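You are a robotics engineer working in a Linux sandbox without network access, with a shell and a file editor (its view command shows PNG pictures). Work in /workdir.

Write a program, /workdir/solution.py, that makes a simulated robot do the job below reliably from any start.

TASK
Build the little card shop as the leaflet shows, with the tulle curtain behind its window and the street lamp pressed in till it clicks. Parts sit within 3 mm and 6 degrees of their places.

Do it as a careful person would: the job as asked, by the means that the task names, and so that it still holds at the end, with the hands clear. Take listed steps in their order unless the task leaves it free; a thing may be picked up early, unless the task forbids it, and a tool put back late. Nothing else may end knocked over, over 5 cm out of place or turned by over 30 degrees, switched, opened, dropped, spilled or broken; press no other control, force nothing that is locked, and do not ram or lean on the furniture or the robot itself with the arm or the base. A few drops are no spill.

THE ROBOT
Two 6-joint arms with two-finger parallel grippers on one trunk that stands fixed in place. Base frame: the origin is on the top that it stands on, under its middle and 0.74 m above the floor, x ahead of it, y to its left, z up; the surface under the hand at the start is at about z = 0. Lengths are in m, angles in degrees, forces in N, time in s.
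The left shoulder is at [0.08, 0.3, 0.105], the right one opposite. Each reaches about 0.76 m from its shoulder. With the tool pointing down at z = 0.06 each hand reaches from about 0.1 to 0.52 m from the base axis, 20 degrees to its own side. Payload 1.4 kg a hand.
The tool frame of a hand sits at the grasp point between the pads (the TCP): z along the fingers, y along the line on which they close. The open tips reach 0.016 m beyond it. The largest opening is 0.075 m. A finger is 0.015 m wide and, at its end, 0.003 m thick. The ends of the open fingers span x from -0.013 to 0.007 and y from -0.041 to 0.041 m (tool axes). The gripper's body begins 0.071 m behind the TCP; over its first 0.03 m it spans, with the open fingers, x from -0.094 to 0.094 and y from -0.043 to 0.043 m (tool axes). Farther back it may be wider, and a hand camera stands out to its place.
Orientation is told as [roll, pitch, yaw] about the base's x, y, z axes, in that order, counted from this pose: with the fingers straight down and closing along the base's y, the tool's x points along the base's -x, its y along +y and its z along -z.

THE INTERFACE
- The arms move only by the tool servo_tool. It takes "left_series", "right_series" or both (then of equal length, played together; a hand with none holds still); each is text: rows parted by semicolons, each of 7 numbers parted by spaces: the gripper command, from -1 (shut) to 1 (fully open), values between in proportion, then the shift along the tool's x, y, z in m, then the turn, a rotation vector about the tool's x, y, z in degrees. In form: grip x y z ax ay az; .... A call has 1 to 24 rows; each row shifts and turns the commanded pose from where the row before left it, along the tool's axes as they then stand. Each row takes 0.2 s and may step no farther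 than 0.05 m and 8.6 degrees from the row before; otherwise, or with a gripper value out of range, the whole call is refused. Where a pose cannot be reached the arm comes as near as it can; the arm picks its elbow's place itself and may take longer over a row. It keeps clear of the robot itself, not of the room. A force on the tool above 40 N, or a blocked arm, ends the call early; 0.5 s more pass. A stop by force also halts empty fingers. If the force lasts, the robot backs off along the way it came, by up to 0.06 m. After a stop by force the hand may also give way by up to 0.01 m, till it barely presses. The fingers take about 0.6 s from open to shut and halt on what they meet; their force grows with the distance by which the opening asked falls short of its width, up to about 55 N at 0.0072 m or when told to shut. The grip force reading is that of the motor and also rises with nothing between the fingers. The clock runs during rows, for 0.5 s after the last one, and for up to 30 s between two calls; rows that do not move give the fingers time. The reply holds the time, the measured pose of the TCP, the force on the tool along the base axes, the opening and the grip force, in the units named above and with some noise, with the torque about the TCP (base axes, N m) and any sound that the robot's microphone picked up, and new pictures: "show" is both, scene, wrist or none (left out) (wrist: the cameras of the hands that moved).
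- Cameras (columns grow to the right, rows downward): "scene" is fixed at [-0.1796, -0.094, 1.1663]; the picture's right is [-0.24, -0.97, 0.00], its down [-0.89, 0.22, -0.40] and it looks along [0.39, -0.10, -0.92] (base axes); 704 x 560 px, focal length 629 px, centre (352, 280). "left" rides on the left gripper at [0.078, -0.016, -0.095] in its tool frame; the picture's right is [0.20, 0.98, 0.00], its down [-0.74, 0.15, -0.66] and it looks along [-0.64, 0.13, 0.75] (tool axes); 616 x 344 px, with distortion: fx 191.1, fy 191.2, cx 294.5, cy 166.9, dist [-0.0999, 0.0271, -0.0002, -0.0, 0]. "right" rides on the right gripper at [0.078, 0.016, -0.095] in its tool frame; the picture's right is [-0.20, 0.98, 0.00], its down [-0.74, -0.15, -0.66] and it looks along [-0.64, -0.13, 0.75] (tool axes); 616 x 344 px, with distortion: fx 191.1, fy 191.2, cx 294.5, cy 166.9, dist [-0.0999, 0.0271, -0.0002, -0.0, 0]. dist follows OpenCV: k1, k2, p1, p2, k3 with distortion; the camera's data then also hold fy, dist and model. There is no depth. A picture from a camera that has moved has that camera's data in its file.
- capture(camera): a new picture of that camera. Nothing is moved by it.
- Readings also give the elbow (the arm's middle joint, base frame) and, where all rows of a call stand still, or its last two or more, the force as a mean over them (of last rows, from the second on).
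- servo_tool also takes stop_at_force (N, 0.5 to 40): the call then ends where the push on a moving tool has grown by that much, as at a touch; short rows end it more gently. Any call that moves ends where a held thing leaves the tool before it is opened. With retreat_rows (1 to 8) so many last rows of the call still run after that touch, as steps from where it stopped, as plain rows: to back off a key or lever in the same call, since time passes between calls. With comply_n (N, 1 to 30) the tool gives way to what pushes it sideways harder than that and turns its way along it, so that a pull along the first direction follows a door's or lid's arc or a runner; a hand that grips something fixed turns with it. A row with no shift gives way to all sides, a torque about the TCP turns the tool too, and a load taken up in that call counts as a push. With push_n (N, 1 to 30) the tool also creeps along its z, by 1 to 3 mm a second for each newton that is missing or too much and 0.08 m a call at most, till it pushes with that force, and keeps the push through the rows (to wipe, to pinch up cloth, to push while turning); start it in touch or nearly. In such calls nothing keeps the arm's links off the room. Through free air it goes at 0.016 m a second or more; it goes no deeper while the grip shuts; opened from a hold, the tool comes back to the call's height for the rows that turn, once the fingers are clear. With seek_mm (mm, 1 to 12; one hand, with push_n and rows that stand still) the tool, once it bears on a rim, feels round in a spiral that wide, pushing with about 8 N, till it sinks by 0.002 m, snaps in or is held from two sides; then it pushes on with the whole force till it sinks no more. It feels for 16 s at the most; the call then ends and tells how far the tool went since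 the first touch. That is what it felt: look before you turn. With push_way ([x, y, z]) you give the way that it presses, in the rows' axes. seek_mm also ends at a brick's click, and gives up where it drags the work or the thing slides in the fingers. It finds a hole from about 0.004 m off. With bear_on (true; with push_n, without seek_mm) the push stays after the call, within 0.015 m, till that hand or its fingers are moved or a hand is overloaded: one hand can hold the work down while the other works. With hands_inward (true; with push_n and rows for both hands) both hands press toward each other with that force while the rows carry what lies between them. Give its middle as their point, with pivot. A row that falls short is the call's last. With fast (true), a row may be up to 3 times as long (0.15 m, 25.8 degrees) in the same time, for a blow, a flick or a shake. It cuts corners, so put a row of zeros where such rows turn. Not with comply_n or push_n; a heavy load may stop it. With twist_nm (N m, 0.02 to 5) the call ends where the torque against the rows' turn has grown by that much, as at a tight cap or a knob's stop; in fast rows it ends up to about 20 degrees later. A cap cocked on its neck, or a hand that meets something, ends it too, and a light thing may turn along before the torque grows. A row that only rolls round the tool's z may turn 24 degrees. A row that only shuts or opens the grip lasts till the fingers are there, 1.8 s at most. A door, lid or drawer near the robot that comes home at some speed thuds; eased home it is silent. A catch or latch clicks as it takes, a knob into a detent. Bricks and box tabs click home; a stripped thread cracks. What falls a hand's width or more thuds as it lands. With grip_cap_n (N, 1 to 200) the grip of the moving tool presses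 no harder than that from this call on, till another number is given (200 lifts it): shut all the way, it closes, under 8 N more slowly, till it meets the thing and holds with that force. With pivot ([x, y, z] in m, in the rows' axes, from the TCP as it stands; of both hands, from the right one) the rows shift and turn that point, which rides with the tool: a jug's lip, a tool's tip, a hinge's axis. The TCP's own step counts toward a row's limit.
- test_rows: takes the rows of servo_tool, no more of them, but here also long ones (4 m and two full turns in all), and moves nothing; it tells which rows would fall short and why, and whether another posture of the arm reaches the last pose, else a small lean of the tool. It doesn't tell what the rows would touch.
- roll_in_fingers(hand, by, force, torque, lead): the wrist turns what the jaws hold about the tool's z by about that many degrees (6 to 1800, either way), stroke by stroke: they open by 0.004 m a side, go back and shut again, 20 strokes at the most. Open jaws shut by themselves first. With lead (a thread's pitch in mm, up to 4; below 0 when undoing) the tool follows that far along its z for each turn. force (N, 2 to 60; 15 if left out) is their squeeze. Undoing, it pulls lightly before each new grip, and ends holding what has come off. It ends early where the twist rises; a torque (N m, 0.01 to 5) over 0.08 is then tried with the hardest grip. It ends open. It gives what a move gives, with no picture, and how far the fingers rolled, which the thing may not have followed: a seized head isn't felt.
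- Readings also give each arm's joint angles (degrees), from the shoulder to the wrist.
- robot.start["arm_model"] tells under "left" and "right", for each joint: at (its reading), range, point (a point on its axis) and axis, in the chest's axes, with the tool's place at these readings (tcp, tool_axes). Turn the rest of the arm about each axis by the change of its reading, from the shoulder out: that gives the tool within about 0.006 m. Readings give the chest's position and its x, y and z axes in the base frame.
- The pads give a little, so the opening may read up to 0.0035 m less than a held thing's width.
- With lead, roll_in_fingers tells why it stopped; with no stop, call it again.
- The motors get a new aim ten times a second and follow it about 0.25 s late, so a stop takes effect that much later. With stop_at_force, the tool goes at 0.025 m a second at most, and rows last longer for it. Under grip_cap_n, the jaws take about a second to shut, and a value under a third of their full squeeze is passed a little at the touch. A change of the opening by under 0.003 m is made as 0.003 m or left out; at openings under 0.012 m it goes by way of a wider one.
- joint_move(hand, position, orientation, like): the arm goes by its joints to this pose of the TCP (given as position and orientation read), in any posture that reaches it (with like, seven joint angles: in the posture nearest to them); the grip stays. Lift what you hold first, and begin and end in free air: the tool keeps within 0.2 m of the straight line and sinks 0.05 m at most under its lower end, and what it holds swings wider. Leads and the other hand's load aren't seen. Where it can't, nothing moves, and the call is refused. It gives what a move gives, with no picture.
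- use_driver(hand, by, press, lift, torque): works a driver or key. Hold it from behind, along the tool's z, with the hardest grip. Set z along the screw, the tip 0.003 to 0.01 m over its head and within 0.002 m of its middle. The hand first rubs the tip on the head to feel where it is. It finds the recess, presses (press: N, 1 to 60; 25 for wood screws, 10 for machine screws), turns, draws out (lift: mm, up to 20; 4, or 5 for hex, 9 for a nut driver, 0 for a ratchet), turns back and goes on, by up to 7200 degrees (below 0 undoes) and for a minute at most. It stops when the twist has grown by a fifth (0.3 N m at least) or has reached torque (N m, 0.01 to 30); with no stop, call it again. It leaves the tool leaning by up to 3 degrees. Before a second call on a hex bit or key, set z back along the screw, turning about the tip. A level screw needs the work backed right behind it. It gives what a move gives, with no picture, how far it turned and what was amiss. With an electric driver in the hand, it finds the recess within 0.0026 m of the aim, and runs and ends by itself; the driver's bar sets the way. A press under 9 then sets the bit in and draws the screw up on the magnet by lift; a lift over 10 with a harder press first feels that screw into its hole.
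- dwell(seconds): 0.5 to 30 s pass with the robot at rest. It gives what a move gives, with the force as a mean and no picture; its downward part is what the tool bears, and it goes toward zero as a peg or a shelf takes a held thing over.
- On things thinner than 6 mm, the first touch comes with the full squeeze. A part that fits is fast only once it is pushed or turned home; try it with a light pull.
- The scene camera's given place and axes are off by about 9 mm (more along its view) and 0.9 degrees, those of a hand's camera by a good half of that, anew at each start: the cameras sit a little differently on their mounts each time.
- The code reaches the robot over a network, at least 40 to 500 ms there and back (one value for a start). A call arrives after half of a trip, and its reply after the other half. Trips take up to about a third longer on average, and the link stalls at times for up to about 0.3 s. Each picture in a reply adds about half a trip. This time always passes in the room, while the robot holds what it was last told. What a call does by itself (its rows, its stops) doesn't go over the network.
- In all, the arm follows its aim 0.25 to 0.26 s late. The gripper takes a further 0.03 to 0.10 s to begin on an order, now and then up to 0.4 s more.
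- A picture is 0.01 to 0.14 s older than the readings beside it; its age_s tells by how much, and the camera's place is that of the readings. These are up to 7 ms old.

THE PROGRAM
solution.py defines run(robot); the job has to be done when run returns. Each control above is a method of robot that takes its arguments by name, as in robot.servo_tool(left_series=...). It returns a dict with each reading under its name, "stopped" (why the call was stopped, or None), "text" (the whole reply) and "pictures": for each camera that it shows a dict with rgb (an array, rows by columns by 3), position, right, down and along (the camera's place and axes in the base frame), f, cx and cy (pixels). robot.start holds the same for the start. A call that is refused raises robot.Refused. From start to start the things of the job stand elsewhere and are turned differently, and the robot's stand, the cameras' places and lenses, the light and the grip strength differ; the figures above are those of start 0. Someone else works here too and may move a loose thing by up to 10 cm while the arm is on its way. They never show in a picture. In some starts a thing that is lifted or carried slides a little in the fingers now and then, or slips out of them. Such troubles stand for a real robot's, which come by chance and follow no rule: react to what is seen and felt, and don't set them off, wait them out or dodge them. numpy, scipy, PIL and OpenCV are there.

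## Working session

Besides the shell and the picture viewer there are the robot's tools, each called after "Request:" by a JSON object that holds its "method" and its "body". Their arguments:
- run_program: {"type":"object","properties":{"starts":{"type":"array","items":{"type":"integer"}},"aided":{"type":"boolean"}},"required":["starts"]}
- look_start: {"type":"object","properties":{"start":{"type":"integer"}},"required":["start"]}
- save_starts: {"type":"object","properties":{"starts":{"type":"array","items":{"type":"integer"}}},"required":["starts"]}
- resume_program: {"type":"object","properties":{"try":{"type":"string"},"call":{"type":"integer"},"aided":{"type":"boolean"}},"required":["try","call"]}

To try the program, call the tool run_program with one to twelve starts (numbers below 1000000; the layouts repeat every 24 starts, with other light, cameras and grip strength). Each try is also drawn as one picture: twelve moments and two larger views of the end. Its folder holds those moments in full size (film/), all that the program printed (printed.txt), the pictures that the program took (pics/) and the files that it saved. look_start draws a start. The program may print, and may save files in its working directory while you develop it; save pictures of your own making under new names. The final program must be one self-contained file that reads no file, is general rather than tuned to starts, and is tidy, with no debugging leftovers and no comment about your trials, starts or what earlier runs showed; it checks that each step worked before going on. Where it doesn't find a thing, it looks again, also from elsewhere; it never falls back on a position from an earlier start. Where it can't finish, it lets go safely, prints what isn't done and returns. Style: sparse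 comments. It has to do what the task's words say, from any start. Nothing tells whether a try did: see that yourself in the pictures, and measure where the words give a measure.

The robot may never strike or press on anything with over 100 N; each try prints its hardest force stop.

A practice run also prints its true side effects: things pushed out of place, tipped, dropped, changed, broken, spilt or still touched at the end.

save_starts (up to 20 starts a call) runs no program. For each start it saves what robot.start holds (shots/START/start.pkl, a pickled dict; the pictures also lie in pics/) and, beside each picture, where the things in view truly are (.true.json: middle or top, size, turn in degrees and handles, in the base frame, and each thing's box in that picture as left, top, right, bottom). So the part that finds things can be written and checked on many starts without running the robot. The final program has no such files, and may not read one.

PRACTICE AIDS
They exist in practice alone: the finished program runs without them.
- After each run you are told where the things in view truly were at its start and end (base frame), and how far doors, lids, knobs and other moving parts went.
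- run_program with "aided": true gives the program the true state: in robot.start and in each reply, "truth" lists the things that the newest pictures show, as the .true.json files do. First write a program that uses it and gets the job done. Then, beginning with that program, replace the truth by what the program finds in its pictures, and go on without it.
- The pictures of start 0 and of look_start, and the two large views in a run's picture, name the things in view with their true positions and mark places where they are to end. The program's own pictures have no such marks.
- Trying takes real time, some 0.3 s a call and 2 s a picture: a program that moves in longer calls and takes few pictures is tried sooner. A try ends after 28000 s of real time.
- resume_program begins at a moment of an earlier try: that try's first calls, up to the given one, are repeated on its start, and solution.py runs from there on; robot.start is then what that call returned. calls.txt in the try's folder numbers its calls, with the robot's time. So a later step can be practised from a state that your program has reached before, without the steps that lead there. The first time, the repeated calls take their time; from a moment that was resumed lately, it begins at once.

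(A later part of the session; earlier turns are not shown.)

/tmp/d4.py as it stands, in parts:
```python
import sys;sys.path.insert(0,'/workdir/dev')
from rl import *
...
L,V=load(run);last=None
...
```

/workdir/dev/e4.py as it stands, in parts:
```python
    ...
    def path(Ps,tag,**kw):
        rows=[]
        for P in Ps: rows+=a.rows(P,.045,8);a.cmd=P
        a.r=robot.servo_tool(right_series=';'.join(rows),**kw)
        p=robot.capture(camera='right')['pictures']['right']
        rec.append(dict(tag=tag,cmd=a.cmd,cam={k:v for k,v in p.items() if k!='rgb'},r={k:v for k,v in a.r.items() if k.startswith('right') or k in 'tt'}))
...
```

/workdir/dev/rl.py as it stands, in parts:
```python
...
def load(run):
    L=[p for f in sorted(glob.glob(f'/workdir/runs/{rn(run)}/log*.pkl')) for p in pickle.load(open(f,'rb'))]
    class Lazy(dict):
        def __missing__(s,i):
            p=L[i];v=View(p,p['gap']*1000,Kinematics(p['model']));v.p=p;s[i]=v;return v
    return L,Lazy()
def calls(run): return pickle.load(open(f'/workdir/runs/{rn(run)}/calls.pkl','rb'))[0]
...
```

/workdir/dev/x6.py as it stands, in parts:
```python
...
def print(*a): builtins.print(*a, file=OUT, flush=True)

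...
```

View /tmp/o.png

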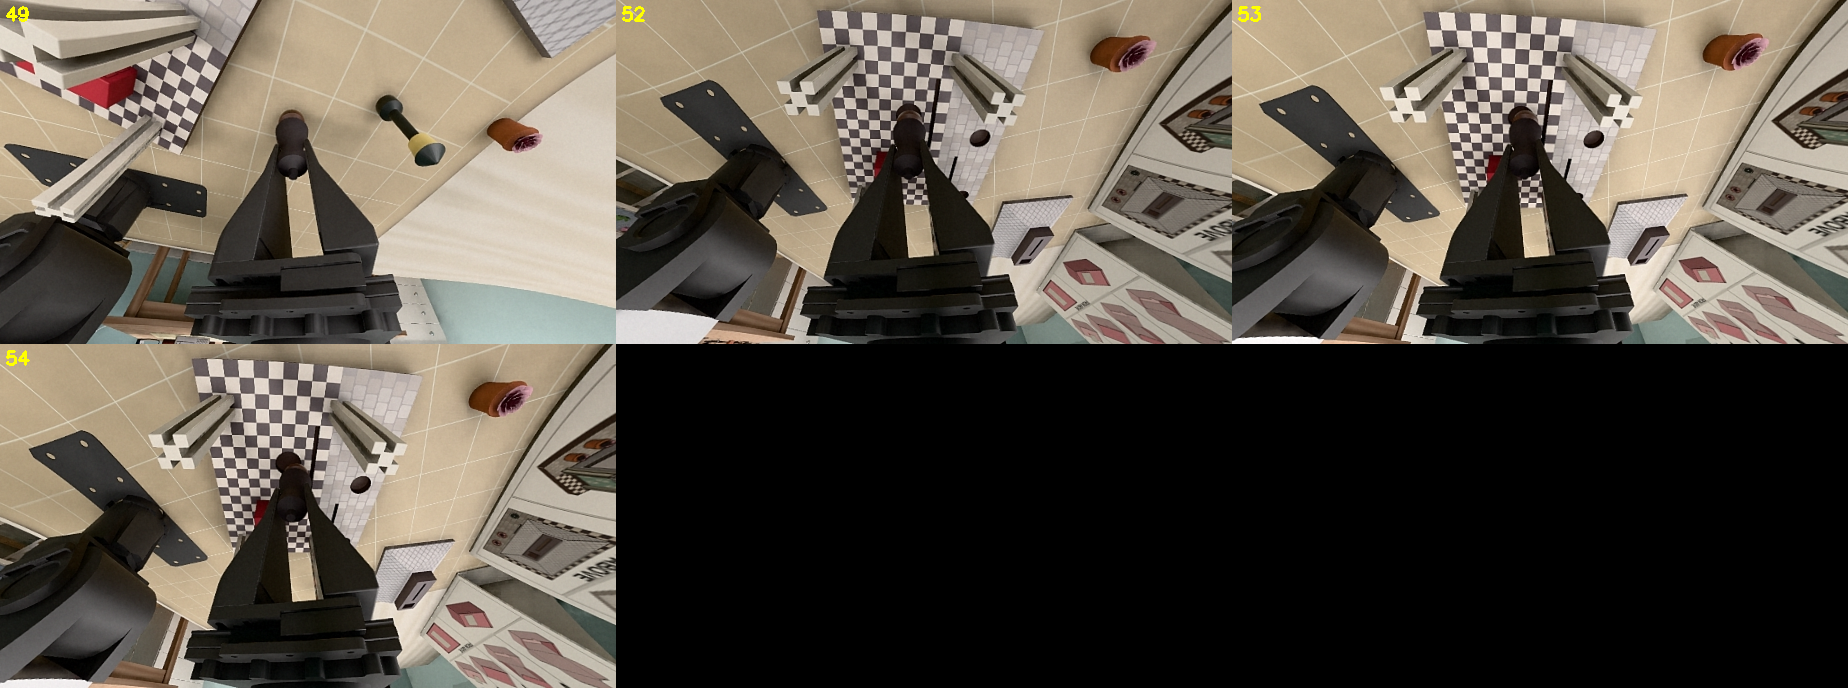

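```bash
cd /workdir && cat > dev/tmp/z1.py <<'E'
import sys;sys.path.insert(0,'/workdir/dev')
from rl import *
ims=[]
for a in sys.argv[1:]:
    if '_' in a: L,V=load(a)
    else:
        im=V[int(a)].rgb[80:210,240:350,::-1].astype(np.float32)
        im=(255*(im/255)**.55).astype(np.uint8)
        im=cv2.resize(im,None,fx=4,fy=4,interpolation=cv2.INTER_CUBIC);cv2.putText(im,a,(5,20),0,.6,(0,255,255),2);ims.append(im)
ims+=[ims[0]*0]*(-len(ims)%4)
cv2.imwrite('/tmp/o.png',np.vstack([np.hstack(ims[i:i+4]) for i in range(0,len(ims),4)]))
E
python dev/tmp/z1.py 57_68 49 50 51 52 53 54 55 56; cat dev/tmp/d4.py; cat dev/rl.py; cut -c1-260 runs/057_start68/dev.txt | tail -n +120
```

```text
import sys;sys.path.insert(0,'/workdir/dev')
from rl import *
run,name,a=sys.argv[1],sys.argv[2],int(sys.argv[3]);b=int(sys.argv[4]) if len(sys.argv)>4 else 9999
L,V=load(run);last=None
for i,p in enumerate(L):
    t=tr(p,name)
    if a<=i<=b and t:
        s=' '.join('%s y%.0f t%.0f'%(np.round(np.array(x['centre'])*1000),x['yaw'],x['tilt']) for x in t)
        if s!=last: print(i,p['n'],s)
        last=s
from lib import *
def rn(run):
    a=run.strip('/').split('_');return glob.glob('/workdir/runs/%03d_*%s'%(int(a[0]),'start'+a[1].replace('start','') if len(a)>1 else ''))[0].split('/')[-1]
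def load(run):
    L=[p for f in sorted(glob.glob(f'/workdir/runs/{rn(run)}/log*.pkl')) for p in pickle.load(open(f,'rb'))]
    class Lazy(dict):
        def __missing__(s,i):
            p=L[i];v=View(p,p['gap']*1000,Kinematics(p['model']));v.p=p;s[i]=v;return v
    return L,Lazy()
def calls(run): return pickle.load(open(f'/workdir/runs/{rn(run)}/calls.pkl','rb'))[0]
_pl=Thing('plinth',PLINTH);KIT={p.name:p for p in kit(_pl,Thing('rack',RACK))};SH={n:p.shape for n,p in KIT.items()};SH.update(plinth=PLINTH,rack=RACK)
def scr(v,*but): return [v.fingers]+[(SH[n],T) for n,(T,_) in v.p['things'].items() if n not in but]
def whole(v,names,S=2.9):
    pts=[]
    for n,col in zip(names,[(0,255,0),(255,0,255),(0,255,255),(255,255,0)]*4):
        T=v.p['things'][n][0];p,_=v.outline(SH[n],T,scr(v,n));pts.append((v.pixel(apply(inv(v.camera)@T,p)),col))
    return zoom(v,np.array([[0,0],[615,343]]),S=S,pad=0,pts=pts)
NAMES = {'counter': 'little shop counter', 'dress form': 'little dress form', 'lamp': 'little street lamp', 'roof': 'lattice roof',
         'chimney': 'brick chimney', 'left pot': 'little rose pot', 'right pot': 'little rose pot', 'curtain': 'tulle curtain',
         'rear wall': 'striped rear wall', 'left wall': 'short side wall', 'right wall': 'short side wall', 'gate': 'arched gate',
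         'front wall': 'shop front wall', 'sign': 'roof sign', 'plinth': 'shop plinth'}
def tr(p,name): return [t for t in p['truth'] or [] if t['name']==NAMES[name]]
def true_centre(p,name):
    """true centre of the held part in my world, by way of the plinth"""
    P=tr(p,'plinth');t=tr(p,name)
    if not P or not t: return None
    t=max(t,key=lambda t:t['centre'][2]);P=P[0];Pt=shift(P['centre'][0]*1000,P['centre'][1]*1000,0)@turn('z',P['yaw'])
    return apply(p['things']['plinth'][0]@inv(Pt),[np.array(t['centre'])*1000])[0]
def episodes(L):
    out={}
    for i,p in enumerate(L):
        if p['tag'] in KIT: out.setdefault(p['tag'],[]).append(i)
    return out
def true_local(L,V,name,idx):
    """true centre in the hand frame"""
    c=[apply(inv(V[i].hand),[true_centre(L[i],name)])[0] for i in idx if L[i]['things'][name][1] is not None and i>=idx[0]+5 and true_centre(L[i],name) is not None]
    return np.mean(c,0) if c else None
SURVEYS=['020_start%d/'%s for s in (1,2,3,4,9,11,14,16,18,21,22,23)]
def survey(run):
    """views re-placed with the calibrated model, and true poses in my world"""
    L=pickle.load(open(glob.glob(f'/workdir/runs/{run}log.pkl')[0],'rb'));m=Kinematics(L[19]['model'])
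    V=[View(p,p['gap']*1000,m) for p in L[:19]];T={}
    for p in L[:20]:
        for t in p['truth'] or []:
            U=shift(t['centre'][0]*1000,t['centre'][1]*1000,t['foot_top_z'][0]*1000)@turn('z',t['yaw'])
            l=T.setdefault(t['name'],[]);k=[i for i,W in enumerate(l) if np.linalg.norm(W-U)<3]
            if not k: l.append(U)
    P=L[19]['things']['plinth'][0];Q=T['shop plinth'][-1]
    a=np.angle(complex(*(P[:2,3]-BASE[:2]))/complex(*(Q[:2,3]-BASE[:2])),deg=True);A=shift(*BASE)@turn('z',a)@shift(*-BASE);A=P@inv(Q)
    out={n:[A@U for U in T.get(NAMES[n],[])] for n in NAMES}
    out['rack']=[A@level(T['shop front wall'][0],0)@shift(0,-56)];out['plinth']=[P]
    return V,out,m
Trouble with the dress form: no grasp will do.
Stopping: the dress form could not be set in.
Not done: dress form, curtain, rear wall, left wall, right wall, gate, front wall, left pot, right pot, lamp, roof, chimney, sign.
t 798.7 MB 389 cpu 60
```

View /tmp/o.png

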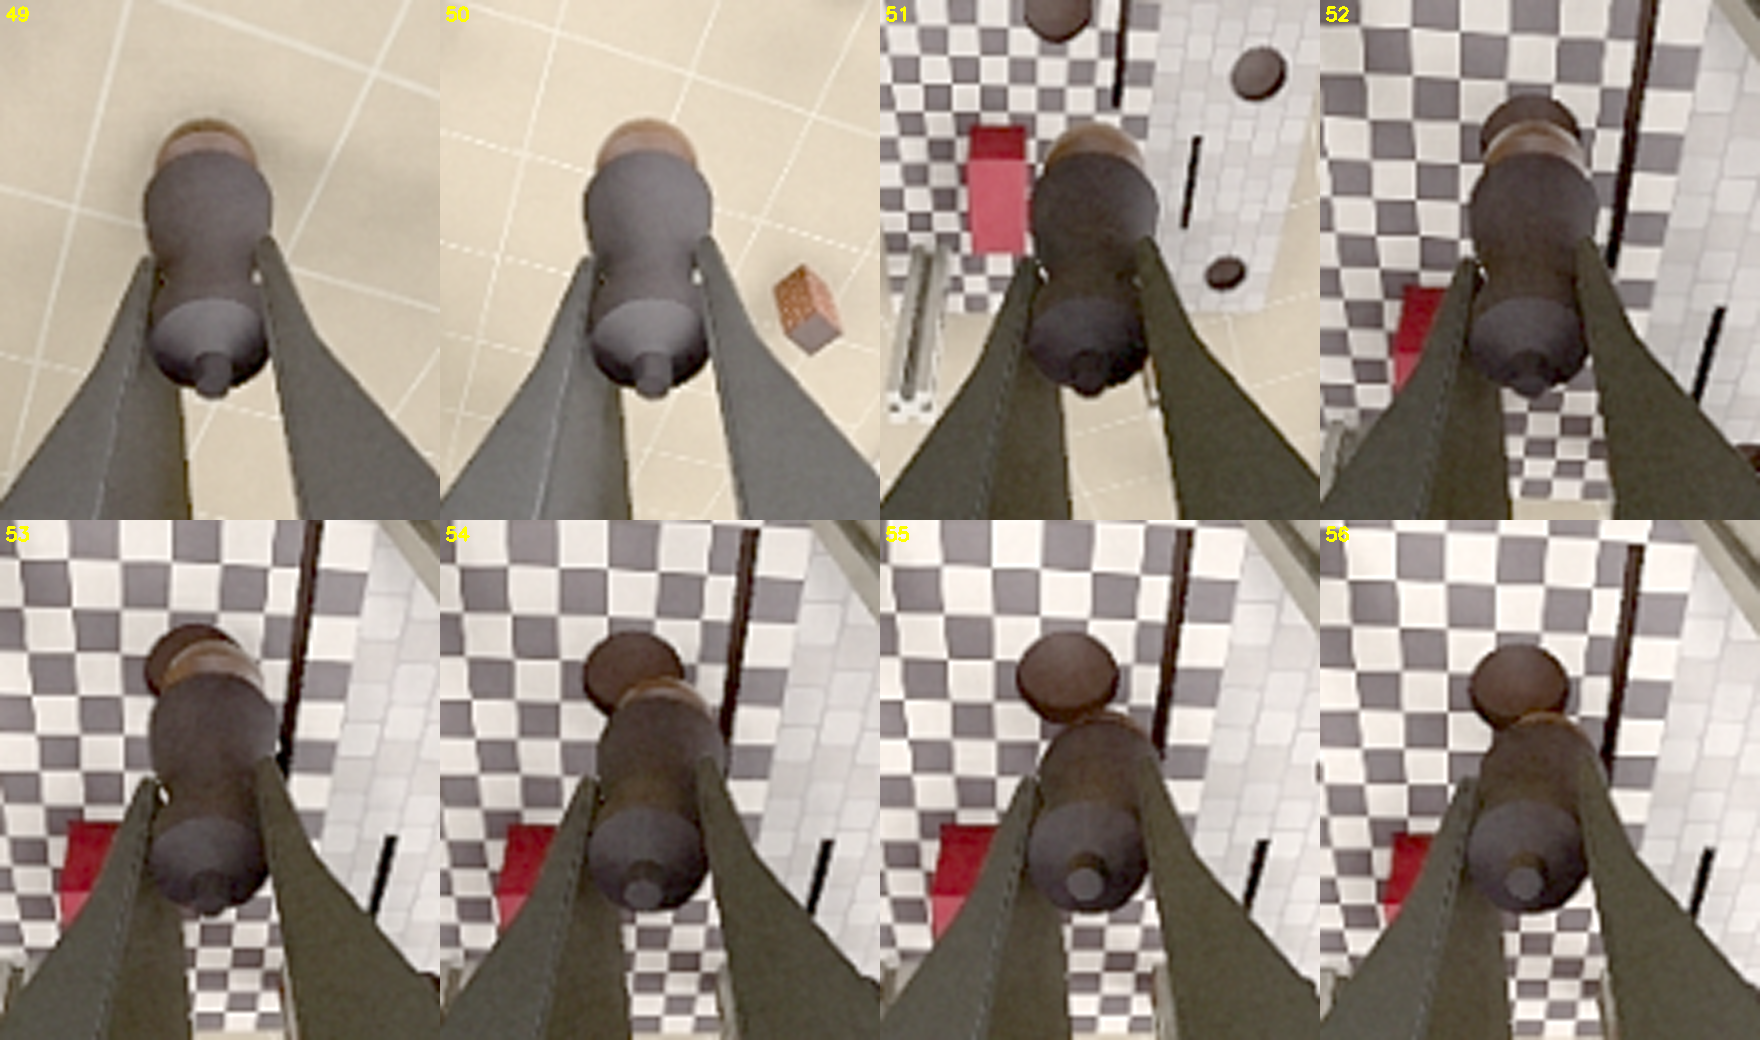

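```bash
cd /workdir && python dev/tmp/d4.py 57_68 'dress form' 47 113; python - <<'E'
import sys;sys.path.insert(0,'/workdir/dev')
from rl import *
C=calls('57_68')
print(type(C),C[150].keys() if isinstance(C[150],dict) else C[150])
E
sed -n 148,170p runs/057_start68/calls.txt | cut -c1-200
```

```text
47 139 [ 205. -467.   35.] y144 t0
49 145 [ 206. -468.   35.] y144 t1
50 148 [ 206. -466.  157.] y144 t0
51 150 [ 253. -283.  160.] y-157 t5
52 152 [ 252. -283.   59.] y-157 t2
53 156 [ 255. -283.   54.] y-157 t3
54 180 [ 256. -285.   55.] y-156 t11
55 206 [ 256. -288.   56.] y-155 t18
56 239 [ 255. -284.   57.] y-155 t19
57 265 [ 255. -287.   60.] y-155 t18
58 295 [ 255. -286.   60.] y-155 t18
59 304 [ 335. -357.  210.] y-177 t24
60 306 [ 104. -493.  174.] y100 t16
61 310 [ 430. -461.  177.] y13 t40
62 312 [ 314. -135.  210.] y103 t14
63 315 [  98. -681.  164.] y-53 t20
64 317 [  96. -685.   50.] y-54 t18
65 328 [  39. -679.   12.] y-98 t95
82 374 [  39. -678.   12.] y-100 t95
83 377 [  39. -677.  131.] y-100 t94
84 381 [  87. -688.  160.] y115 t1
85 383 [  88. -686.   46.] y115 t2
86 393 [  87. -686.   35.] y115 t0
88 399 [  87. -687.   35.] y115 t2
89 402 [  88. -683.  157.] y115 t3
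90 404 [ 252. -281.  158.] y-163 t2
91 410 [ 256. -234.   28.] y171 t95
<class 'list'> dict_keys(['n', 'kind', 'tag', 't', 'force', 'torque', 'gap', 'extra', 'stopped', 'joints', 'opts', 'aim', 'q', 'sag'])
148 295.5 s capture
149 298.4 s servo_tool
150 298.6 s capture
151 301.0 s servo_tool
152 301.1 s capture
153 302.2 s servo_tool
154 303.0 s servo_tool
155 303.8 s servo_tool
156 303.9 s capture
157 305.7 s servo_tool
158 307.4 s servo_tool
159 309.0 s servo_tool
160 310.2 s servo_tool
161 311.6 s servo_tool
162 313.0 s servo_tool
163 313.8 s servo_tool
164 314.6 s servo_tool
165 315.5 s servo_tool
166 316.7 s servo_tool
167 318.1 s servo_tool
168 319.5 s servo_tool
169 320.3 s servo_tool
170 321.1 s servo_tool
```

```bash
cd /workdir && cat src/c_parts.py src/h_plan.py
```

```text
# ---------------------------------------------------------------- the kit

FLOOR, POST_TOP, RAIL_TOP, RACK_FLOOR, RIDGE, LANTERN = 16., 101., 18., 6., 46., 63.
UP = (0, 0, 1)
POSTS = list(itertools.product((-72, 72), (-22, 62)))
SOCKETS = [oblong(-53.5, -14.5, 23.5, 44.5, FLOOR), oblong(-7.5, 59.5, -10, -6, FLOOR),
           oblong(-58.5, -17.5, -41, -37, FLOOR), circle(11.5, FLOOR, 26, 14),
           circle(10.5, FLOOR, 6, -58), circle(10.5, FLOOR, 46, -58), circle(9.5, FLOOR, -80, -60)]


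def rectangle(x0, x1, z0, z1):
    return [(x0, z0), (x1, z0), (x1, z1), (x0, z1)]


def arch(radius, centre, x=0.):
    a = np.linspace(0, np.pi, 13)
    return [(x - radius, 0), (x + radius, 0), *zip(x + radius * np.cos(a), centre + radius * np.sin(a))]


def card(width, height, *openings):
    return Shape([panel(rectangle(-width / 2, width / 2, 0, height))],
                 [(upright(m, side * 1.5), (0, side, 0)) for m in openings for side in (1, -1)], step=2)


PLINTH = Shape([box(-100, 100, -80, 80, 0, FLOOR)]
               + [box(x - 7, x + 7, y - 7, y + 7, FLOOR, POST_TOP) for x, y in POSTS],
               [(outline, UP) for outline in SOCKETS], step=3)
RACK = Shape([box(-88, 88, -130, 130, 0, RACK_FLOOR)]
             + [box(-80, 80, y - 8, y + 8, RACK_FLOOR, RAIL_TOP) for y in span(112, 56)],
             [(oblong(-80, 80, y - 2, y + 2, RAIL_TOP), UP) for y in span(112, 56)], step=4)
REAR_WALL, SIDE_WALL, SIGN = card(137, 84), card(77, 84), card(56, 36)
FRONT_WALL = card(137, 84, arch(16, 45, -38), rectangle(-4, 56, 14, 68))
CURTAIN = card(66, 78, rectangle(-28, 28, 14, 69))
GATE = Shape([panel(arch(20, 48))])
CARDS = CURTAIN, GATE, SIGN
COUNTER = Shape([box(-19, 19, -10, 10, 0, 34)])
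CHIMNEY = Shape([box(-9, 9, -9, 9, 0, 34)])
DRESS_FORM = Shape([lathe((11, 0), (11, 7), (2.5, 10), (2.5, 19.5), (13, 19.5), (11.3, 30), (7.2, 42),
                          (9.7, 54), (9.5, 60.6), (2.5, 64), (2.5, 70))])
LAMP = Shape([lathe((9, 0), (9, 12), (3.8, 16.7), (3.8, 55.3), (6.6, 55.3), (7.4, 68.3), (8.7, 68.3), (.3, 76))])
POT = Shape([lathe((10, 0), (10, 14), (11.7, 18), (11.7, 23), (9.7, 28)), lathe((.3, 31.7), (.3, 32))])
ROOF = Shape([np.array([oblong(-85, 85, -55, 55, 0), oblong(-85, 85, -55, 55, 6),
                        oblong(-56, 56, -18, 18, 30)]), box(-52, 52, -15, 15, 30, RIDGE)],
             [(oblong(-44.5, 12.5, -2, 2, RIDGE), UP), (oblong(25.5, 44.5, -9.5, 9.5, RIDGE), UP)], step=2)

# What the hand keeps out of: the leaflets, the scene camera's pole and the arm's own foot.
ROOM = Shape([np.array([oblong(x, 700, -1000, 500, z) for x, z in ((515, 0), (515, 60), (640, 280))]),
              box(-60, 55, -55, 55, 0, 500)], step=20)
ARM_FOOT = Shape([lathe((42, 0), (42, 150)) + BASE, box(-40, 40, -102, 102, 0, 8) + BASE], step=8)
UPPER_ARM = Shape([box(-26, 26, -26, 26, 40, 290)], step=20)
CAMERA = Shape([box(-10, 100, -5, 38, -140, -85)], step=8)


@functools.cache
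def hand_shape(gap):
    """The fingers at an opening and the gripper's body, in the tool's frame."""
    sections = [(-70, -92, 23), (-60, -84, 23), (-48, -68, 23), (-25, -41, 12.5), (-11, -26, 7.5), (15, -7, 3)]
    fingers = [np.array([oblong(back, 6, *sorted([side * gap / 2, side * (gap / 2 + thick)]), z)
                         for z, back, thick in sections]) for side in (1, -1)]
    return Shape(fingers + [box(-96, 6, -44, 44, -101, -69), box(-80, -10, -35, 35, -200, -101)], step=3)


# Shade, redness and blueness (logarithms, against the bare table), then the spread of each.
RED, BRICK = (-1.2, 1, .25, .5, .3, .2), (-1.05, .42, -.25, .3, .15, .25)
SLATE, BLACK = (-.85, .1, .1, .2, .07, .07), (-1.45, .08, .03, .45, .12, .15)
IRON, GLOW = (-1.6, -.03, 0, .5, .1, .15), (-.15, .02, -.35, .3, .08, .15)
CLAY, ROSE = (-1.05, .5, -.45, .3, .15, .35), (-1.05, .4, .26, .6, .22, .13)
GREY, PALE = (-.5, -.01, .19, .35, .05, .05), (0, -.05, .16, .2, .05, .05)
PINK, GREEN = (-.47, .2, .11, .2, .12, .07), (-.43, -.1, -.03, .2, .12, .07)
BRASS, SOOT = (-.1, .28, 0, .4, .2, .15), (-1.3, .1, 0, .8, .1, .3)
WOOD, HOLE = (-.35, .15, -.2, .25, .07, .13), (-1.7, .1, .2, .6, .17, .1)


def dots(colour, xs, ys, zs):
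    return [(point, colour) for point in grid(xs, ys, zs)]


PAINT = {
    PLINTH: dots(PALE, [-40, -15, 26, 75], [-68], [FLOOR]),
    RACK: dots(WOOD, [-84, 84], [-126, -84, -28, 28, 84, 126], [RACK_FLOOR]),
    REAR_WALL: dots(PINK, [-55, -20, 20, 55], [0], [54]),
    SIDE_WALL: dots(GREEN, [-20, 20], [0], [54]),
    COUNTER: dots(RED, [-15, 0, 15], [0], [10, 32]),
    CHIMNEY: dots(BRICK, [0], [0], [6, 16]) + dots(SLATE, [0], [0], [33]),
    DRESS_FORM: dots(BLACK, [0], [0], [4, 25, 42, 56]),
    LAMP: dots(IRON, [0], [0], [6, 25, 42]) + dots(GLOW, [0], [0], [61]),
    POT: dots(CLAY, [0], [0], [4, 14]) + dots(ROSE, [0], [0], [28]),
    ROOF: (dots(GREY, [-45, -30, 0, 18], [-9, 9], [RIDGE]) + dots(HOLE, [35], [0], [RIDGE])
           + dots(PALE, [-70, 0, 70], [-40, 40], [15])),
}
# What tells the top from the bottom of a block.
TOP_MARKS = {COUNTER: (grid([0], [-10, 10], [15.4, 26.2]), BRASS), CHIMNEY: ([(0, 0, 34)], SOOT)}


# For parts that may fall over: how they come to lie, and at what heights they are gripped then.
ON_END, ON_FACE, ON_HEAD = turn('y', 90), turn('x', 90), turn('y', 180)
FALLEN = {COUNTER: ([ON_END, ON_FACE], [22, 26, 17, 12]), CHIMNEY: ([ON_END], [22, 26, 17, 12]),
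          POT: ([turn('y', 85), ON_HEAD], [20, 17, 12]), DRESS_FORM: ([turn('y', 95)], [56]), LAMP: ([ON_END], [66])}


def attitudes(shape):
    """The ways in which a shape rests with its middle over the origin, upright first."""
    out = [EYE]
    for R in FALLEN.get(shape, [[]])[0]:
        corners = apply(R, shape.corners)
        out.append(shift(*-(corners.min(0) + corners.max(0))[:2] / 2, -corners[:, 2].min()) @ R)
    return out


def jams(shape, side):
    """Poses of a card that has one corner in its slot and rides on the rim with the other."""
    out, lean = grid(range(1, 17, 2), span(12, 2)).T
    half = shape.high[0]
    return (shift(z=4) @ turn('x', lean) @ shift(side * (half - out), 0, -4)
            @ turn('y', side * np.degrees(np.arctan2(8, 2 * half - out))) @ shift(-side * half))


class Thing:
    """Something that rests on the table, on another thing or in the hand; turns: its symmetry."""

    def __init__(self, name, shape, turns=1):
        self.name, self.shape, self.turns, self.round = name, shape, turns, turns > 4
        self.base, self.local, self.dropped = None, None, False

    @property
    def pose(self):
        return self.local if self.base is None else self.base.pose @ self.local

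    @property
    def middle(self):
        return apply(self.pose, [(self.shape.low + self.shape.high) / 2])[0]

    def put(self, pose, base=None):
        self.base, self.local = base, pose if base is None else inv(base.pose) @ pose


class Site:
    """A place for a part: where it enters its host (None: the table), and how far it goes in."""

    def __init__(self, host, mouth, depth, attitude=EYE):
        self.host, self.mouth, self.depth, self.attitude = host, mouth, depth, attitude
        self.local = shift(*mouth) @ shift(z=-depth) @ attitude

    @property
    def pose(self):
        return self.local if self.host is None else self.host.pose @ self.local

    def turned(self, angle):
        return Site(self.host, self.mouth, self.depth, self.attitude @ turn('z', angle))


class Part(Thing):
    """A piece of the kit; holds: the (x, z) at which it may be gripped, best first.

    A card is noted as upright in its slot; sway tells how far its top leans out of that.
    """

    def __init__(self, name, shape, turns, home, holds, slot=None):
        super().__init__(name, shape, turns)
        self.home, self.holds, self.slot = home, np.array(holds), slot
        self.seated, self.settings, self.failures, self.sway, self.bias = False, 0, [], 0, 0

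    @property
    def play(self):
        """By how much the fingers open wider than the part to pick it up."""
        return max(20, 2 * abs(self.sway) + 9)

    @property
    def depth(self):
        """How deep it sits in what carries it."""
        return next((site.depth for site in (self.home, self.slot) if site and site.host is self.base), 0)


def kit(plinth, rack):
    """The parts in the leaflet's order."""
    def floor(x, y):
        return Site(plinth, (x, y, FLOOR), 8)

    def grooves(x, y, yaw=0):
        return Site(plinth, (x, y, POST_TOP), POST_TOP - FLOOR, turn('z', yaw))

    def slot(x, y):
        return Site(rack, (x, y, RAIL_TOP), RAIL_TOP - RACK_FLOOR)
    roof = Part('roof', ROOF, 1, Site(plinth, (0, 20, POST_TOP), 6), grid([0, 15, -15], [47]))
    side = grid([0, 10, -10], [70, 77])
    front = [(-17, 76), (0, 80), (-17, 67), (-17, 58), (-32, 76), (20, 80)]
    return [
        Part('counter', COUNTER, 2, floor(-34, 34), grid([0, 7], [31, 36])),
        Part('dress form', DRESS_FORM, 24, floor(26, 14), [(0, 54), (0, 63)]),
        Part('curtain', CURTAIN, 2, floor(26, -8), grid([18, -18], [77]), slot(40, -112)),
        Part('rear wall', REAR_WALL, 2, grooves(0, 62), grid([0, 20, -20], [66, 76, 56]), slot(0, 112)),
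        Part('left wall', SIDE_WALL, 2, grooves(-72, 20, 90), side, slot(-40, 0)),
        Part('right wall', SIDE_WALL, 2, grooves(72, 20, 90), side, slot(40, -56)),
        Part('gate', GATE, 2, floor(-38, -39), [(0, 60)], slot(-50, -112)),
        Part('front wall', FRONT_WALL, 1, grooves(0, -22), front, slot(0, 56)),
        Part('left pot', POT, 24, floor(6, -58), [(0, 27)]),
        Part('right pot', POT, 24, floor(46, -58), [(0, 27)]),
        Part('lamp', LAMP, 24, floor(-80, -60), [(0, 23), (0, LANTERN)]),
        roof,
        Part('chimney', CHIMNEY, 4, Site(roof, (35, 0, RIDGE), 8), grid([0], [28, 33])),
        Part('sign', SIGN, 2, Site(roof, (-16, 0, RIDGE), 8), grid([0, 10, -10], [31, 34]), slot(-45, -56)),
    ]


# ---------------------------------------------------------------- choosing a grasp

def by_tips(pose):
    """Tells whether only the fingertips can get at a part: it has fallen, or stands right at the arm's foot."""
    return bool(fallen(pose) or from_base(pose) < 82)


def grasps(part, tips):
    """Poses of the TCP in a part's frame, the side and tilt of each, and how poor a hold each is."""
    step = 15 if part.round else 90 if part.shape in (COUNTER, CHIMNEY) else 180
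    holds = grid([0], FALLEN[part.shape][1], [0]) if tips else np.c_[part.holds, [0] * len(part.holds)]
    if tips and part.shape.high[2] < 40:
        holds = np.vstack([holds, grid([0], [part.shape.high[2] / 2], [-90, 90])])
    side, tilt, k = grid(range(0, 360, step), span(175 if tips else 55, 5), range(len(holds))).T
    ways = np.c_[side, tilt, holds[k.astype(int)]]
    side, tilt, x, z, endwise = ways[(ways[:, 4] == 0) | (np.abs(tilt) <= step / 2)].T
    cost = np.hypot((x - x[0]) / 25, (z - z[0]) / 8) + (2 * (endwise != 0) if tips else (tilt / 25) ** 2)
    if part.shape is LAMP and not tips:
        cost += (z < LANTERN) * (tilt / 10) ** 2
    hands = turn('z', side) @ turn('x', endwise) @ turn('y', tilt) @ DOWN
    return shift(x, 0, z) @ hands @ shift(z=-11 * tips), side, tilt, cost


def width(part, grasp):
    """The part's breadth between the fingers."""
    corners = part.shape.corners
    gripped = corners[corners[:, 2] > min(grasp[2, 3] - 14, corners[:, 2].max() - 1)]
    return 2 * np.abs(apply(inv(grasp), gripped)[:, 1]).max()


def site_cost(model, obstacles, part, site, poses, rise, play):
    """How awkward each grasp is for a part at a site, with the fingers open by play."""
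    sites, hands = shift(z=[0, rise]) @ site, site @ poses
    q, lean = within_reach(model, sites[:, None] @ poses, sites[:, None, :3, 3], 4)
    cost = 2 * np.exp(-model.room(q).min(0).clip(0) / 3) + 2 * lean[0] + lean[1] + (hands[:, 2, 1] / .25) ** 2
    cost += 3 * (1 - model.room(q + np.sign(q) * [0, 0, 0, 0, 0, 4]).min(0)).clip(0)
    cost[np.isnan(q).any((0, 2)) | (hands[:, 2, 2] > -.5) | (np.abs(hands[:, 2, 1]) > .4)] = np.inf
    gaps = np.round([width(part, G) + play for G in poses])
    for gap in np.unique(gaps):
        k, space = (gaps == gap) & np.isfinite(cost), Space(model, obstacles, gap)
        if k.any():
            clear = np.minimum(space.clearance(q[0, k]), space.height(hands[k]))
            cost[k] += np.where(clear > 1, 6 * np.exp(-clear.clip(0) / 2.5), np.inf)
            cost[k] += (30 - space.from_foot(q[0, k])) / 4
    return cost


def rank_grasps(model, obstacles, part, start, depth, site):
    """(cost, grasp, site) for the ways to carry a part from start, where it sits that deep, to a site; best first."""
    poses, side, tilt, cost = grasps(part, by_tips(start))
    for grasp in part.failures:
        cost += 4 * (np.linalg.norm(vector(inv(grasp) @ poses), axis=1) < 12)
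    take = cost + site_cost(model, obstacles, part, start, poses, depth + 6, part.play)
    if np.isinf(take).all():
        return []
    if part.shape is LAMP and site.depth:
        # It goes in held by its foot, with the fingertips just over the floor.
        leave = site_cost(model, obstacles, part, shift(z=6) @ site.pose, poses, 6, 11)
        leave[poses[:, 2, 3] == LANTERN] = np.inf
    else:
        leave = site_cost(model, obstacles, part, site.pose, poses, site.depth + 4, 11)
    i, j = np.flatnonzero(np.isfinite(take)), np.flatnonzero(np.isfinite(leave))
    i, j = (index[k] for index, k in zip((i, j), np.nonzero(tilt[i, None] == tilt[j])))
    spin = side[j] - side[i]
    same = (spin * part.turns % 360 == 0) & (np.abs(turn('z', spin) @ poses[i] - poses[j]).max((1, 2)) < .1)
    i, j, spin = i[same], j[same], spin[same]
    best = np.argsort(take[i] + leave[j])
    best = best[np.sort(np.unique(i[best], return_index=True)[1])][:200]
    return [(take[i[k]] + leave[j[k]], poses[i[k]], site.turned(spin[k])) for k in best]
```

```bash
cd /workdir && cat src/g_arm.py
```

```text
# ---------------------------------------------------------------- motion

LAG = np.array([.2, .45, .42, .27, .4, .33])
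FOLDED = np.array([0, 10, 70, 80, 90, 0.])
MOST_SAG = np.array([.6, 2, 3, 1.5, .6, .6])
STIFFNESS = np.array([80, 80, 80, 40, 10, 10.])
SIDESTEPS = np.vstack([(0, 0)] + [circle(r, 0, sides=10)[:, :2] for r in (7, 15, 25, 36)])


class Trouble(Exception):
    """A step did not go as it should."""


class NoWay(Trouble):
    """A motion could not be planned."""


class Astray(Trouble):
    def __init__(self, thing):
        super().__init__(f'the {thing.name} is not where it was')
        self.thing = thing


def servo_rows(path, opening):
    poses = MOTORS.pose(path)
    return ['%.4f %.6f %.6f %.6f %.4f %.4f %.4f' % (min(opening / 37.5 - 1, 1), *v[:3] / 1000, *v[3:])
            for v in vector(inv(poses[:-1]) @ poses[1:])]


class Arm:
    """The right arm; q is what its motors read and aim what they were last told.

    clicked tells whether the lamp has been heard to snap in, and not to pop out since.
    """

    def __init__(self, robot):
        self.robot, self.model, self.clicked = robot, Kinematics(USUAL), False
        self.note(robot.start)
        self.aim, self.opening = self.q, self.gap
        self.sag, self.in_step = np.array([0, .45, -.5, .2, 0, 0]), False

    def note(self, reply):
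        roll, pitch, yaw = reply['right_orientation']
        self.q = MOTORS.joints(shift(*np.asarray(reply['right_position']) * 1000) @ turn('z', yaw)
                               @ turn('y', pitch) @ turn('x', roll) @ DOWN)
        self.gap, self.reply = max(reply['right_finger_gap'] * 1000, 0), reply
        for sound in re.findall(r'\b(snap|click|pop)', reply.get('text', '')):
            self.clicked = sound != 'pop'

    @property
    def pose(self):
        return self.model.pose(self.q)

    def send(self, path, **options):
        """Plays joint angles as rows, with more rows between those far apart; tells whether all were reached."""
        aims, reached = [self.aim], True
        for q in np.reshape(path, (-1, 6)):
            step = vector(inv(MOTORS.pose(aims[-1])) @ MOTORS.pose(q))
            size = max(np.linalg.norm(step[:3]) / 32, np.linalg.norm(step[3:]) / 7,
                       np.abs(q - aims[-1]).max() / 8)
            aims.extend(np.linspace(aims[-1], q, int(size) + 2)[1:])
        rows = servo_rows(aims, self.opening)
        for i in range(0, len(rows), 24):
            self.note(self.robot.servo_tool(right_series=';'.join(rows[i:i + 24]), **options))
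            if self.reply['stopped']:
                self.aim, self.in_step = self.q, False
                row = re.search(r'row (\d+).*left the tool', self.reply['stopped'])
                if row and self.opening:
                    # Open fingers that only leant on a thing have lost nothing.
                    return self.send(aims[i + int(row[1]):], **options)
                raise Trouble(self.reply['stopped'])
            reached &= 'out of reach' not in self.reply['text']
        self.aim, self.in_step = (aims[-1], self.in_step) if reached else (self.q - self.sag, False)
        return reached

    def go(self, path, free=True, **options):
        """Follows a path, allowing for each joint's sag and friction; in free air it learns the sag."""
        path = np.reshape(path, (-1, 6))
        steps = np.diff(np.vstack([self.q, path]), axis=0)
        if self.send(path - self.sag + LAG * np.clip(steps / .12, -1, 1), **options) and free:
            self.learn(self.q - path[-1], .6 * (np.abs(steps[-1]) > .4))
        if free and np.linalg.norm(self.pose[:3, 3] - self.model.pose(path[-1])[:3, 3]) > 18:
            self.in_step = False
            raise Trouble('the hand did not get where it was sent')

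    def falls_short(self, route, way):
        """Asks the robot whether its own body bars a way that begins at the end of a route."""
        route = route[np.linspace(0, len(route) - 1, 10).astype(int)]
        rows = servo_rows(np.vstack([self.aim, route, way[-14:] - self.sag]), self.opening)
        text = self.robot.test_rows(right_series=';'.join(rows))['text']
        return any(int(row) > len(route) for row in re.findall(r'\d+', text.split('(')[0]))

    def learn(self, error, gain):
        """Adds to the sag, but not what a nearly straight elbow makes of a tiny error in reach."""
        straight = np.clip((60 - self.q[2]) / 20, 0, 1)
        error = error - straight * error[2] * np.array([0, -.5, 1, -.5, 0, 0])
        self.sag = np.clip(self.sag + gain * error, -MOST_SAG, MOST_SAG)

    def nudge(self, step):
        """Moves some joints by a little, each with a run-up, while friction holds the others."""
        q, moved = self.q + step, step != 0
        rest = np.where(moved, q - self.sag, self.aim)
        self.send(rest + moved * (LAG * np.c_[[-1, -1, 1, 1, 0]] - np.c_[[.5, .5, 0, 0, 0]]))
        self.learn(self.q - q, .4 * moved)

    def ease(self):
        """Takes the strain off the joints."""
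        self.send(self.q - self.sag)

    def dip(self, angle):
        """Turns the shoulder alone, which lowers or raises the hand along a known arc."""
        aim = np.tile(self.aim, (3, 1))
        aim[:, 1] = self.q[1] - self.sag[1] + np.sign(angle) * LAG[1] + angle * np.array([.4, .8, 1])
        self.send(aim)

    def press(self, point, force):
        """Bears straight down with a force at a frame fixed to the tool."""
        down = -(self.pose @ point)[2, :3]
        turns = np.degrees(np.degrees(force * down @ self.model.jacobian(self.q, point)[:3] / 1000) / STIFFNESS)
        self.send(np.linspace(self.aim, self.q - self.sag + turns + LAG * np.clip(turns, -1, 1), 4)[1:])

    def set_aim(self):
        """Ties the servo's aim, which creeps over many rows, to a known pose; for free air only."""
        aim = self.q - self.sag
        T = MOTORS.pose(aim)
        angles = Rotation.from_matrix((T @ DOWN)[:3, :3]).as_euler('xyz', degrees=True)
        with contextlib.suppress(self.robot.Refused):
            self.note(self.robot.joint_move(hand='right', position=(T[:3, 3] / 1000).tolist(),
                                            orientation=angles.tolist(), like=self.reply['right_joint angles']))
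            self.aim, self.in_step = aim, True

    def fingers(self, opening):
        self.opening = opening
        self.send(self.aim, grip_cap_n=200)

    def slacken(self):
        """Holds on with hardly any force."""
        self.send([self.aim] * 4, grip_cap_n=1)

    def look(self):
        return View(self.robot.capture(camera='right')['pictures']['right'], self.gap, self.model)


def within_reach(model, hands, pivots, most):
    """Leans poses outward about the pivots by as little as the joints allow.

    Gives the joint angles (NaN where no lean will do) and the lean.
    """
    angles = np.arange(0, most + .1, .4)
    wrist = (hands @ inv(WRIST_TO_TCP))[..., :3, 3] - BASE
    hinge = shift(*np.moveaxis(pivots, -1, 0)) @ turn('z', np.degrees(np.arctan2(wrist[..., 1], wrist[..., 0])))
    q = model.joints(hinge[..., None, :, :] @ turn('y', -angles) @ (inv(hinge) @ hands)[..., None, :, :])
    ok = model.room(q) > 1
    first = ok.argmax(-1)
    q = np.take_along_axis(q, first[..., None, None], -2)[..., 0, :]
    return np.where(ok.any(-1)[..., None], q, np.nan), angles[first]


def straight(a, b, step=8.):
    """Poses from a (left out) to b."""
    v = vector(inv(a) @ b)
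    n = int(max(np.linalg.norm(v[:3]) / step, np.linalg.norm(v[3:]) / step * 2)) + 1
    return a @ frame(np.linspace(0, 1, n + 1)[1:, None] * v)


class Space:
    """Knows what stands in the way of the hand and its load."""

    def __init__(self, model, obstacles, gap, load=None):
        self.model, self.obstacles = model, obstacles + [(ROOM, np.eye(4))]
        self.bodies = [(hand_shape(round(gap)), np.eye(4)), (CAMERA, np.eye(4))] + ([load] if load else [])
        self.corners = np.vstack([apply(T, shape.corners) for shape, T in self.bodies])

    def height(self, hands):
        return apply(hands, self.corners)[..., 2].min(-1)

    def from_foot(self, q):
        """How far the hand is from the arm's foot, and its camera from the upper arm."""
        shoulder, *_, hands = MOTORS.links(q)
        x, y, _ = apply(inv(shoulder) @ hands, [(75, 20, -126)])[:, 0].T
        return np.min([np.hypot(x - 22, y) - 29] + [separation(shape, hands @ T, [(ARM_FOOT, EYE)])
                                                    for shape, T in self.bodies if shape is not CAMERA], 0)

    def clearance(self, q):
        q = np.reshape(q, (-1, 6))
        shoulder, elbow, forearm, hands = self.model.links(q)
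        out = [separation(shape, hands @ T, self.obstacles) for shape, T in self.bodies] + [self.from_foot(q)]
        bones = np.concatenate([apply(shoulder, grid([0], [0], range(100, 265, 40))),
                                apply(elbow, grid(range(0, 245, 40), [0], [50])),
                                forearm[:, None, :3, 3]], 1)
        out += [shape.distance(apply(inv(T), bones), 65).min(1) - 35 for shape, T in self.obstacles]
        return np.min(out, 0)

    def clearance_between(self, a, b):
        """The least clearance on each of the ways from joint angles a to b."""
        return self.clearance(np.linspace(a, b, 5)[1:]).reshape(4, -1).min(0)

    def column(self, q, ceiling):
        """Joint angles that lift the hand from q till all of it is over the ceiling.

        It steps aside where the joints or the arm's foot do not let it go straight up.
        """
        path, T = [q], self.model.pose(q)
        foot = self.corners[apply(T, self.corners)[:, 2].argmin()]
        while self.height(T) < ceiling:
            ways = shift(*SIDESTEPS.T, min(15, ceiling + 1 - self.height(T))) @ T
            q, lean = within_reach(self.model, ways, apply(ways, [foot])[:, 0], 10)
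            k = np.flatnonzero(np.isfinite(q).all(1))
            if not len(k) or len(path) > 20:
                raise NoWay('no way up for the hand')
            if k[0] or lean[0] > 3 or self.from_foot(q[:1])[0] < 30:
                cost = ((SIDESTEPS[k] ** 2).sum(1) / 200 + lean[k] / 3 - self.from_foot(q[k]) / 4
                        + 20 * np.exp(-self.clearance_between(path[-1], q[k]) / 2.5))
                k = k[cost.argsort()]
            path.append(q[k[0]])
            T = self.model.pose(path[-1])

    def route(self, a, b, ceiling):
        """Joint angles from a to b, with the forearm raised so as to pass over everything."""
        need = min(self.clearance([a, b]).min(), 25) - 1
        floor = min(self.height(self.model.pose([a, b])).min(), ceiling) - 1
        direct = np.linspace(a, b, int(np.abs(b - a).max() / 6) + 2)
        bow = (np.sin(np.linspace(0, np.pi, len(direct)))[:, None] ** .6).round(6)
        paths = [direct - bow * [0, shoulder, elbow - shoulder * .7, 0, 0, 0]
                 for elbow, shoulder in sorted(grid(range(0, 41, 4), range(0, 31, 10)).tolist(), key=sum)]
        high = [np.r_[q[0], FOLDED[1:5], q[5]] for q in (a, b)]
        paths.append(np.vstack([np.linspace(*leg, 12) for leg in zip([a] + high, high + [b])]))
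        for q in paths:
            if (self.model.room(q[1:]).min() > min(self.model.room(a), 0)
                    and self.height(self.model.pose(q)).min() > floor and self.clearance(q).min() > need):
                return q[1:]
        raise NoWay('no free way for the arm')
```

```bash
cd /workdir && cat dev/tmp/s1.py; python dev/tmp/s1.py; cut -c1-220 runs/057_start73/dev.txt | tail -32
```

```text
import glob,re
tot=0;n=0
for f in sorted(glob.glob('/workdir/runs/0*/dev.txt')+glob.glob('/workdir/runs/0[012]*/printed.txt')):
    t=open(f).read();c=len(re.findall(r'\n== ',t));tot+=c;n+=c>0
    for m in re.finditer(r'call (\d+) stopped in row (\d+)[^\n]*left the tool',t):
        pre=t[:m.start()];name=(re.findall(r'== (.*?) cost',pre) or ['?'])[-1]
        if name!='?': print(f.split('/')[3],name,'call',m[1],'row',m[2],'carry#',len(re.findall(r'\n== ',pre))+1,'| prev:',re.sub(' +',' ',pre.split('\n')[-2])[:50])
print(tot,n)
021_start0 roof call 551 row 5 carry# 13 | prev:  locate roof 138 0.62 [ 378.63 -727.29 1.76 74.61]
022_start7 sign call 562 row 10 carry# 15 | prev:  take [-0.41 0.12 0.34 0.03 0.11 -0.02] [-0.28 0. 
022_start9 counter call 106 row 8 carry# 2 | prev:  plinth [ 207.84 -431.42 0.35 85.38] [ 70. 341.14 
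033_start17 rear wall call 217 row 6 carry# 5 | prev:  gap 1.9 force 58 call 216
034_start20 counter call 98 row 8 carry# 2 | prev:  take [ 0.37 -0.07 0.38 0.21 -0.23 0.01] [ 0.37 -0
034_start20 counter call 808 row 9 carry# 30 | prev:  gap 37.1 force 57 call 804
034_start20 counter call 997 row 1 carry# 37 | prev:  load 264 0.08 0.51 [-1. 12.5 1. ] SLID
043_start36 lamp call 843 row 7 carry# 20 | prev:  take [-1.19 -0.44 -0.93 1.12 0.61 -0.07] [-1.19 -
047_start34 left pot call 435 row 5 carry# 10 | prev:  take [ 3.22 0.11 0.34 0.07 -0.22 -0. ] [ 3.22 0.1
049_start46 lamp call 724 row 1 carry# 12 | prev:  press 13 [ -1.67 0.89 27.92 177.58 -24.77 13.91] 
049_start59 lamp call 548 row 1 carry# 12 | prev:  press 18 [ -0.73 -2.66 28.28 177.31 23.37 2.11] F
050_start51 counter call 113 row 8 carry# 2 | prev:  plinth [ 190.92 -492.67 0.18 175.57] [ 62. 324.35
050_start59 lamp call 567 row 1 carry# 12 | prev:  press 18 [ -0.27 -1.53 28.71 177.81 23.12 0.9 ] F
051_start50 lamp call 584 row 2 carry# 11 | prev:  press 23 [ -2.17 -3.25 26.32 172.97 45.88 -0.11] 
052_start53 dress form call 237 row 4 carry# 6 | prev:  take [-0.26 0.7 0.64 1.46 -1.06 0.26] [-0.26 0.7 
054_start57 front wall call 1017 row 8 carry# 16 | prev:  locate rack 208 0.51 [ 301.27 -204.37 -0.05 -83.5
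054_start62 lamp call 635 row 1 carry# 15 | prev:  press 28 [ -0.54 2.77 24.99 -173.48 -45.51 -2.86]
054_start63 rear wall call 259 row 4 carry# 6 | prev:  take [0.06 0.19 0.47 0.15 0.04 0.15] [ 0.75 0. 0.
054_start64 lamp call 614 row 3 carry# 13 | prev:  press 8 [ -0.43 0.9 29.9 -89.32 154.53 -3.7 ] F [
055_start57 roof call 644 row 4 carry# 5 | prev:  take [-0.37 0.74 -0.5 0.07 0.09 0.58] [-0.37 0.74
056_start66 dress form call 144 row 8 carry# 3 | prev:  plinth [ 280.64 -322.21 -0.29 -90.81] [106. 601.2
057_start68 dress form call 405 row 8 carry# 6 | prev:  plinth [ 253.46 -310.42 -0.02 70.26] [ 99. 604.91
057_start69 lamp call 765 row 2 carry# 15 | prev:  press 18 [ -1.86 -1.62 27.69 23.38 178.44 -1.14] 
057_start69 lamp call 766 row 1 carry# 15 | prev:  !! call 765 stopped in row 2 (right hand): the he
057_start73 lamp call 534 row 1 carry# 12 | prev:  press 13 [ 2.75 -0.09 29.18 -45.51 172.94 -0.77] 
057_start73 sign call 637 row 12 carry# 15 | prev:  take [ 0.78 0.07 -1.08 0.02 -0.03 -0.02] [ 1.12 0
1463 99
   locate rack 180 0.68 [ 312.68 -172.85   -0.16  -89.38]
Trouble with the sign: the fingers did not close on it.
 recover 689 181
   locate rack 187 0.68 [ 312.53 -171.89   -0.67  -89.28]
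 examine sign 0.50 [13.2  0.7  0.3  4.   0.1  0.9]  pic 188 7
== sign cost 5.4 tilt -5 [ 0.  0. 34.] to [-16.   0.  46.] pic 188 call 707
   locate rack 188 0.74 [ 312.41 -172.54   -0.62  -89.51]
   locate rack 189 0.74 [ 312.65 -172.62   -0.5   -89.49]
Trouble with the sign: the fingers did not close on it.
 recover 715 190
   locate rack 196 0.72 [ 312.22 -172.39    0.1   -89.26]
 examine sign 0.52 [15.2 -0.2  0.   3.1  0.  -0.1]  pic 197 7
== sign cost 4.0 tilt -0 [10.  0. 34.] to [-16.   0.  46.] pic 197 call 733
   locate rack 197 0.81 [ 311.08 -172.83   -0.71  -89.28]
   locate rack 198 0.47 [ 311.1  -172.46   -1.29  -89.26]
Trouble with the sign: the fingers did not close on it.
 recover 742 199
   locate rack 205 0.74 [ 312.59 -173.09   -0.32  -89.38]
 examine sign 0.49 [ 6.5  0.2  0.  -0.4  0.1 -0.1]  pic 206 7
== sign cost 7.9 tilt -0 [10.  0. 34.] to [-16.   0.  46.] pic 206 call 759
   locate rack 206 0.80 [ 312.3  -172.01   -0.01  -89.4 ]
   locate rack 207 0.78 [ 312.59 -171.41   -0.04  -89.27]
Trouble with the sign: the fingers did not close on it.
 recover 767 208
 examine sign 0.50 [-14.    0.1  -0.2   1.3   0.    0.3]  pic 211 3
== sign cost 6.0 tilt -15 [-10.   0.  34.] to [-16.   0.  46.] pic 211 call 776
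   locate rack 211 0.72 [ 312.45 -172.24   -0.09  -89.49]
   locate rack 212 0.76 [ 312.68 -172.47   -0.24  -89.45]
Trouble with the sign: the fingers did not close on it.
Stopping: the sign could not be set in.
Not done: sign.
t 1192.2 MB 389 cpu 57
```

```bash
cd /workdir && python dev/tmp/v5.py 57_68 91 96 104 108 110 111; ls runs | wc -l; df -h /workdir | tail -1
```

```text
171
/dev/vda        252G   10G   72G  13% /
```

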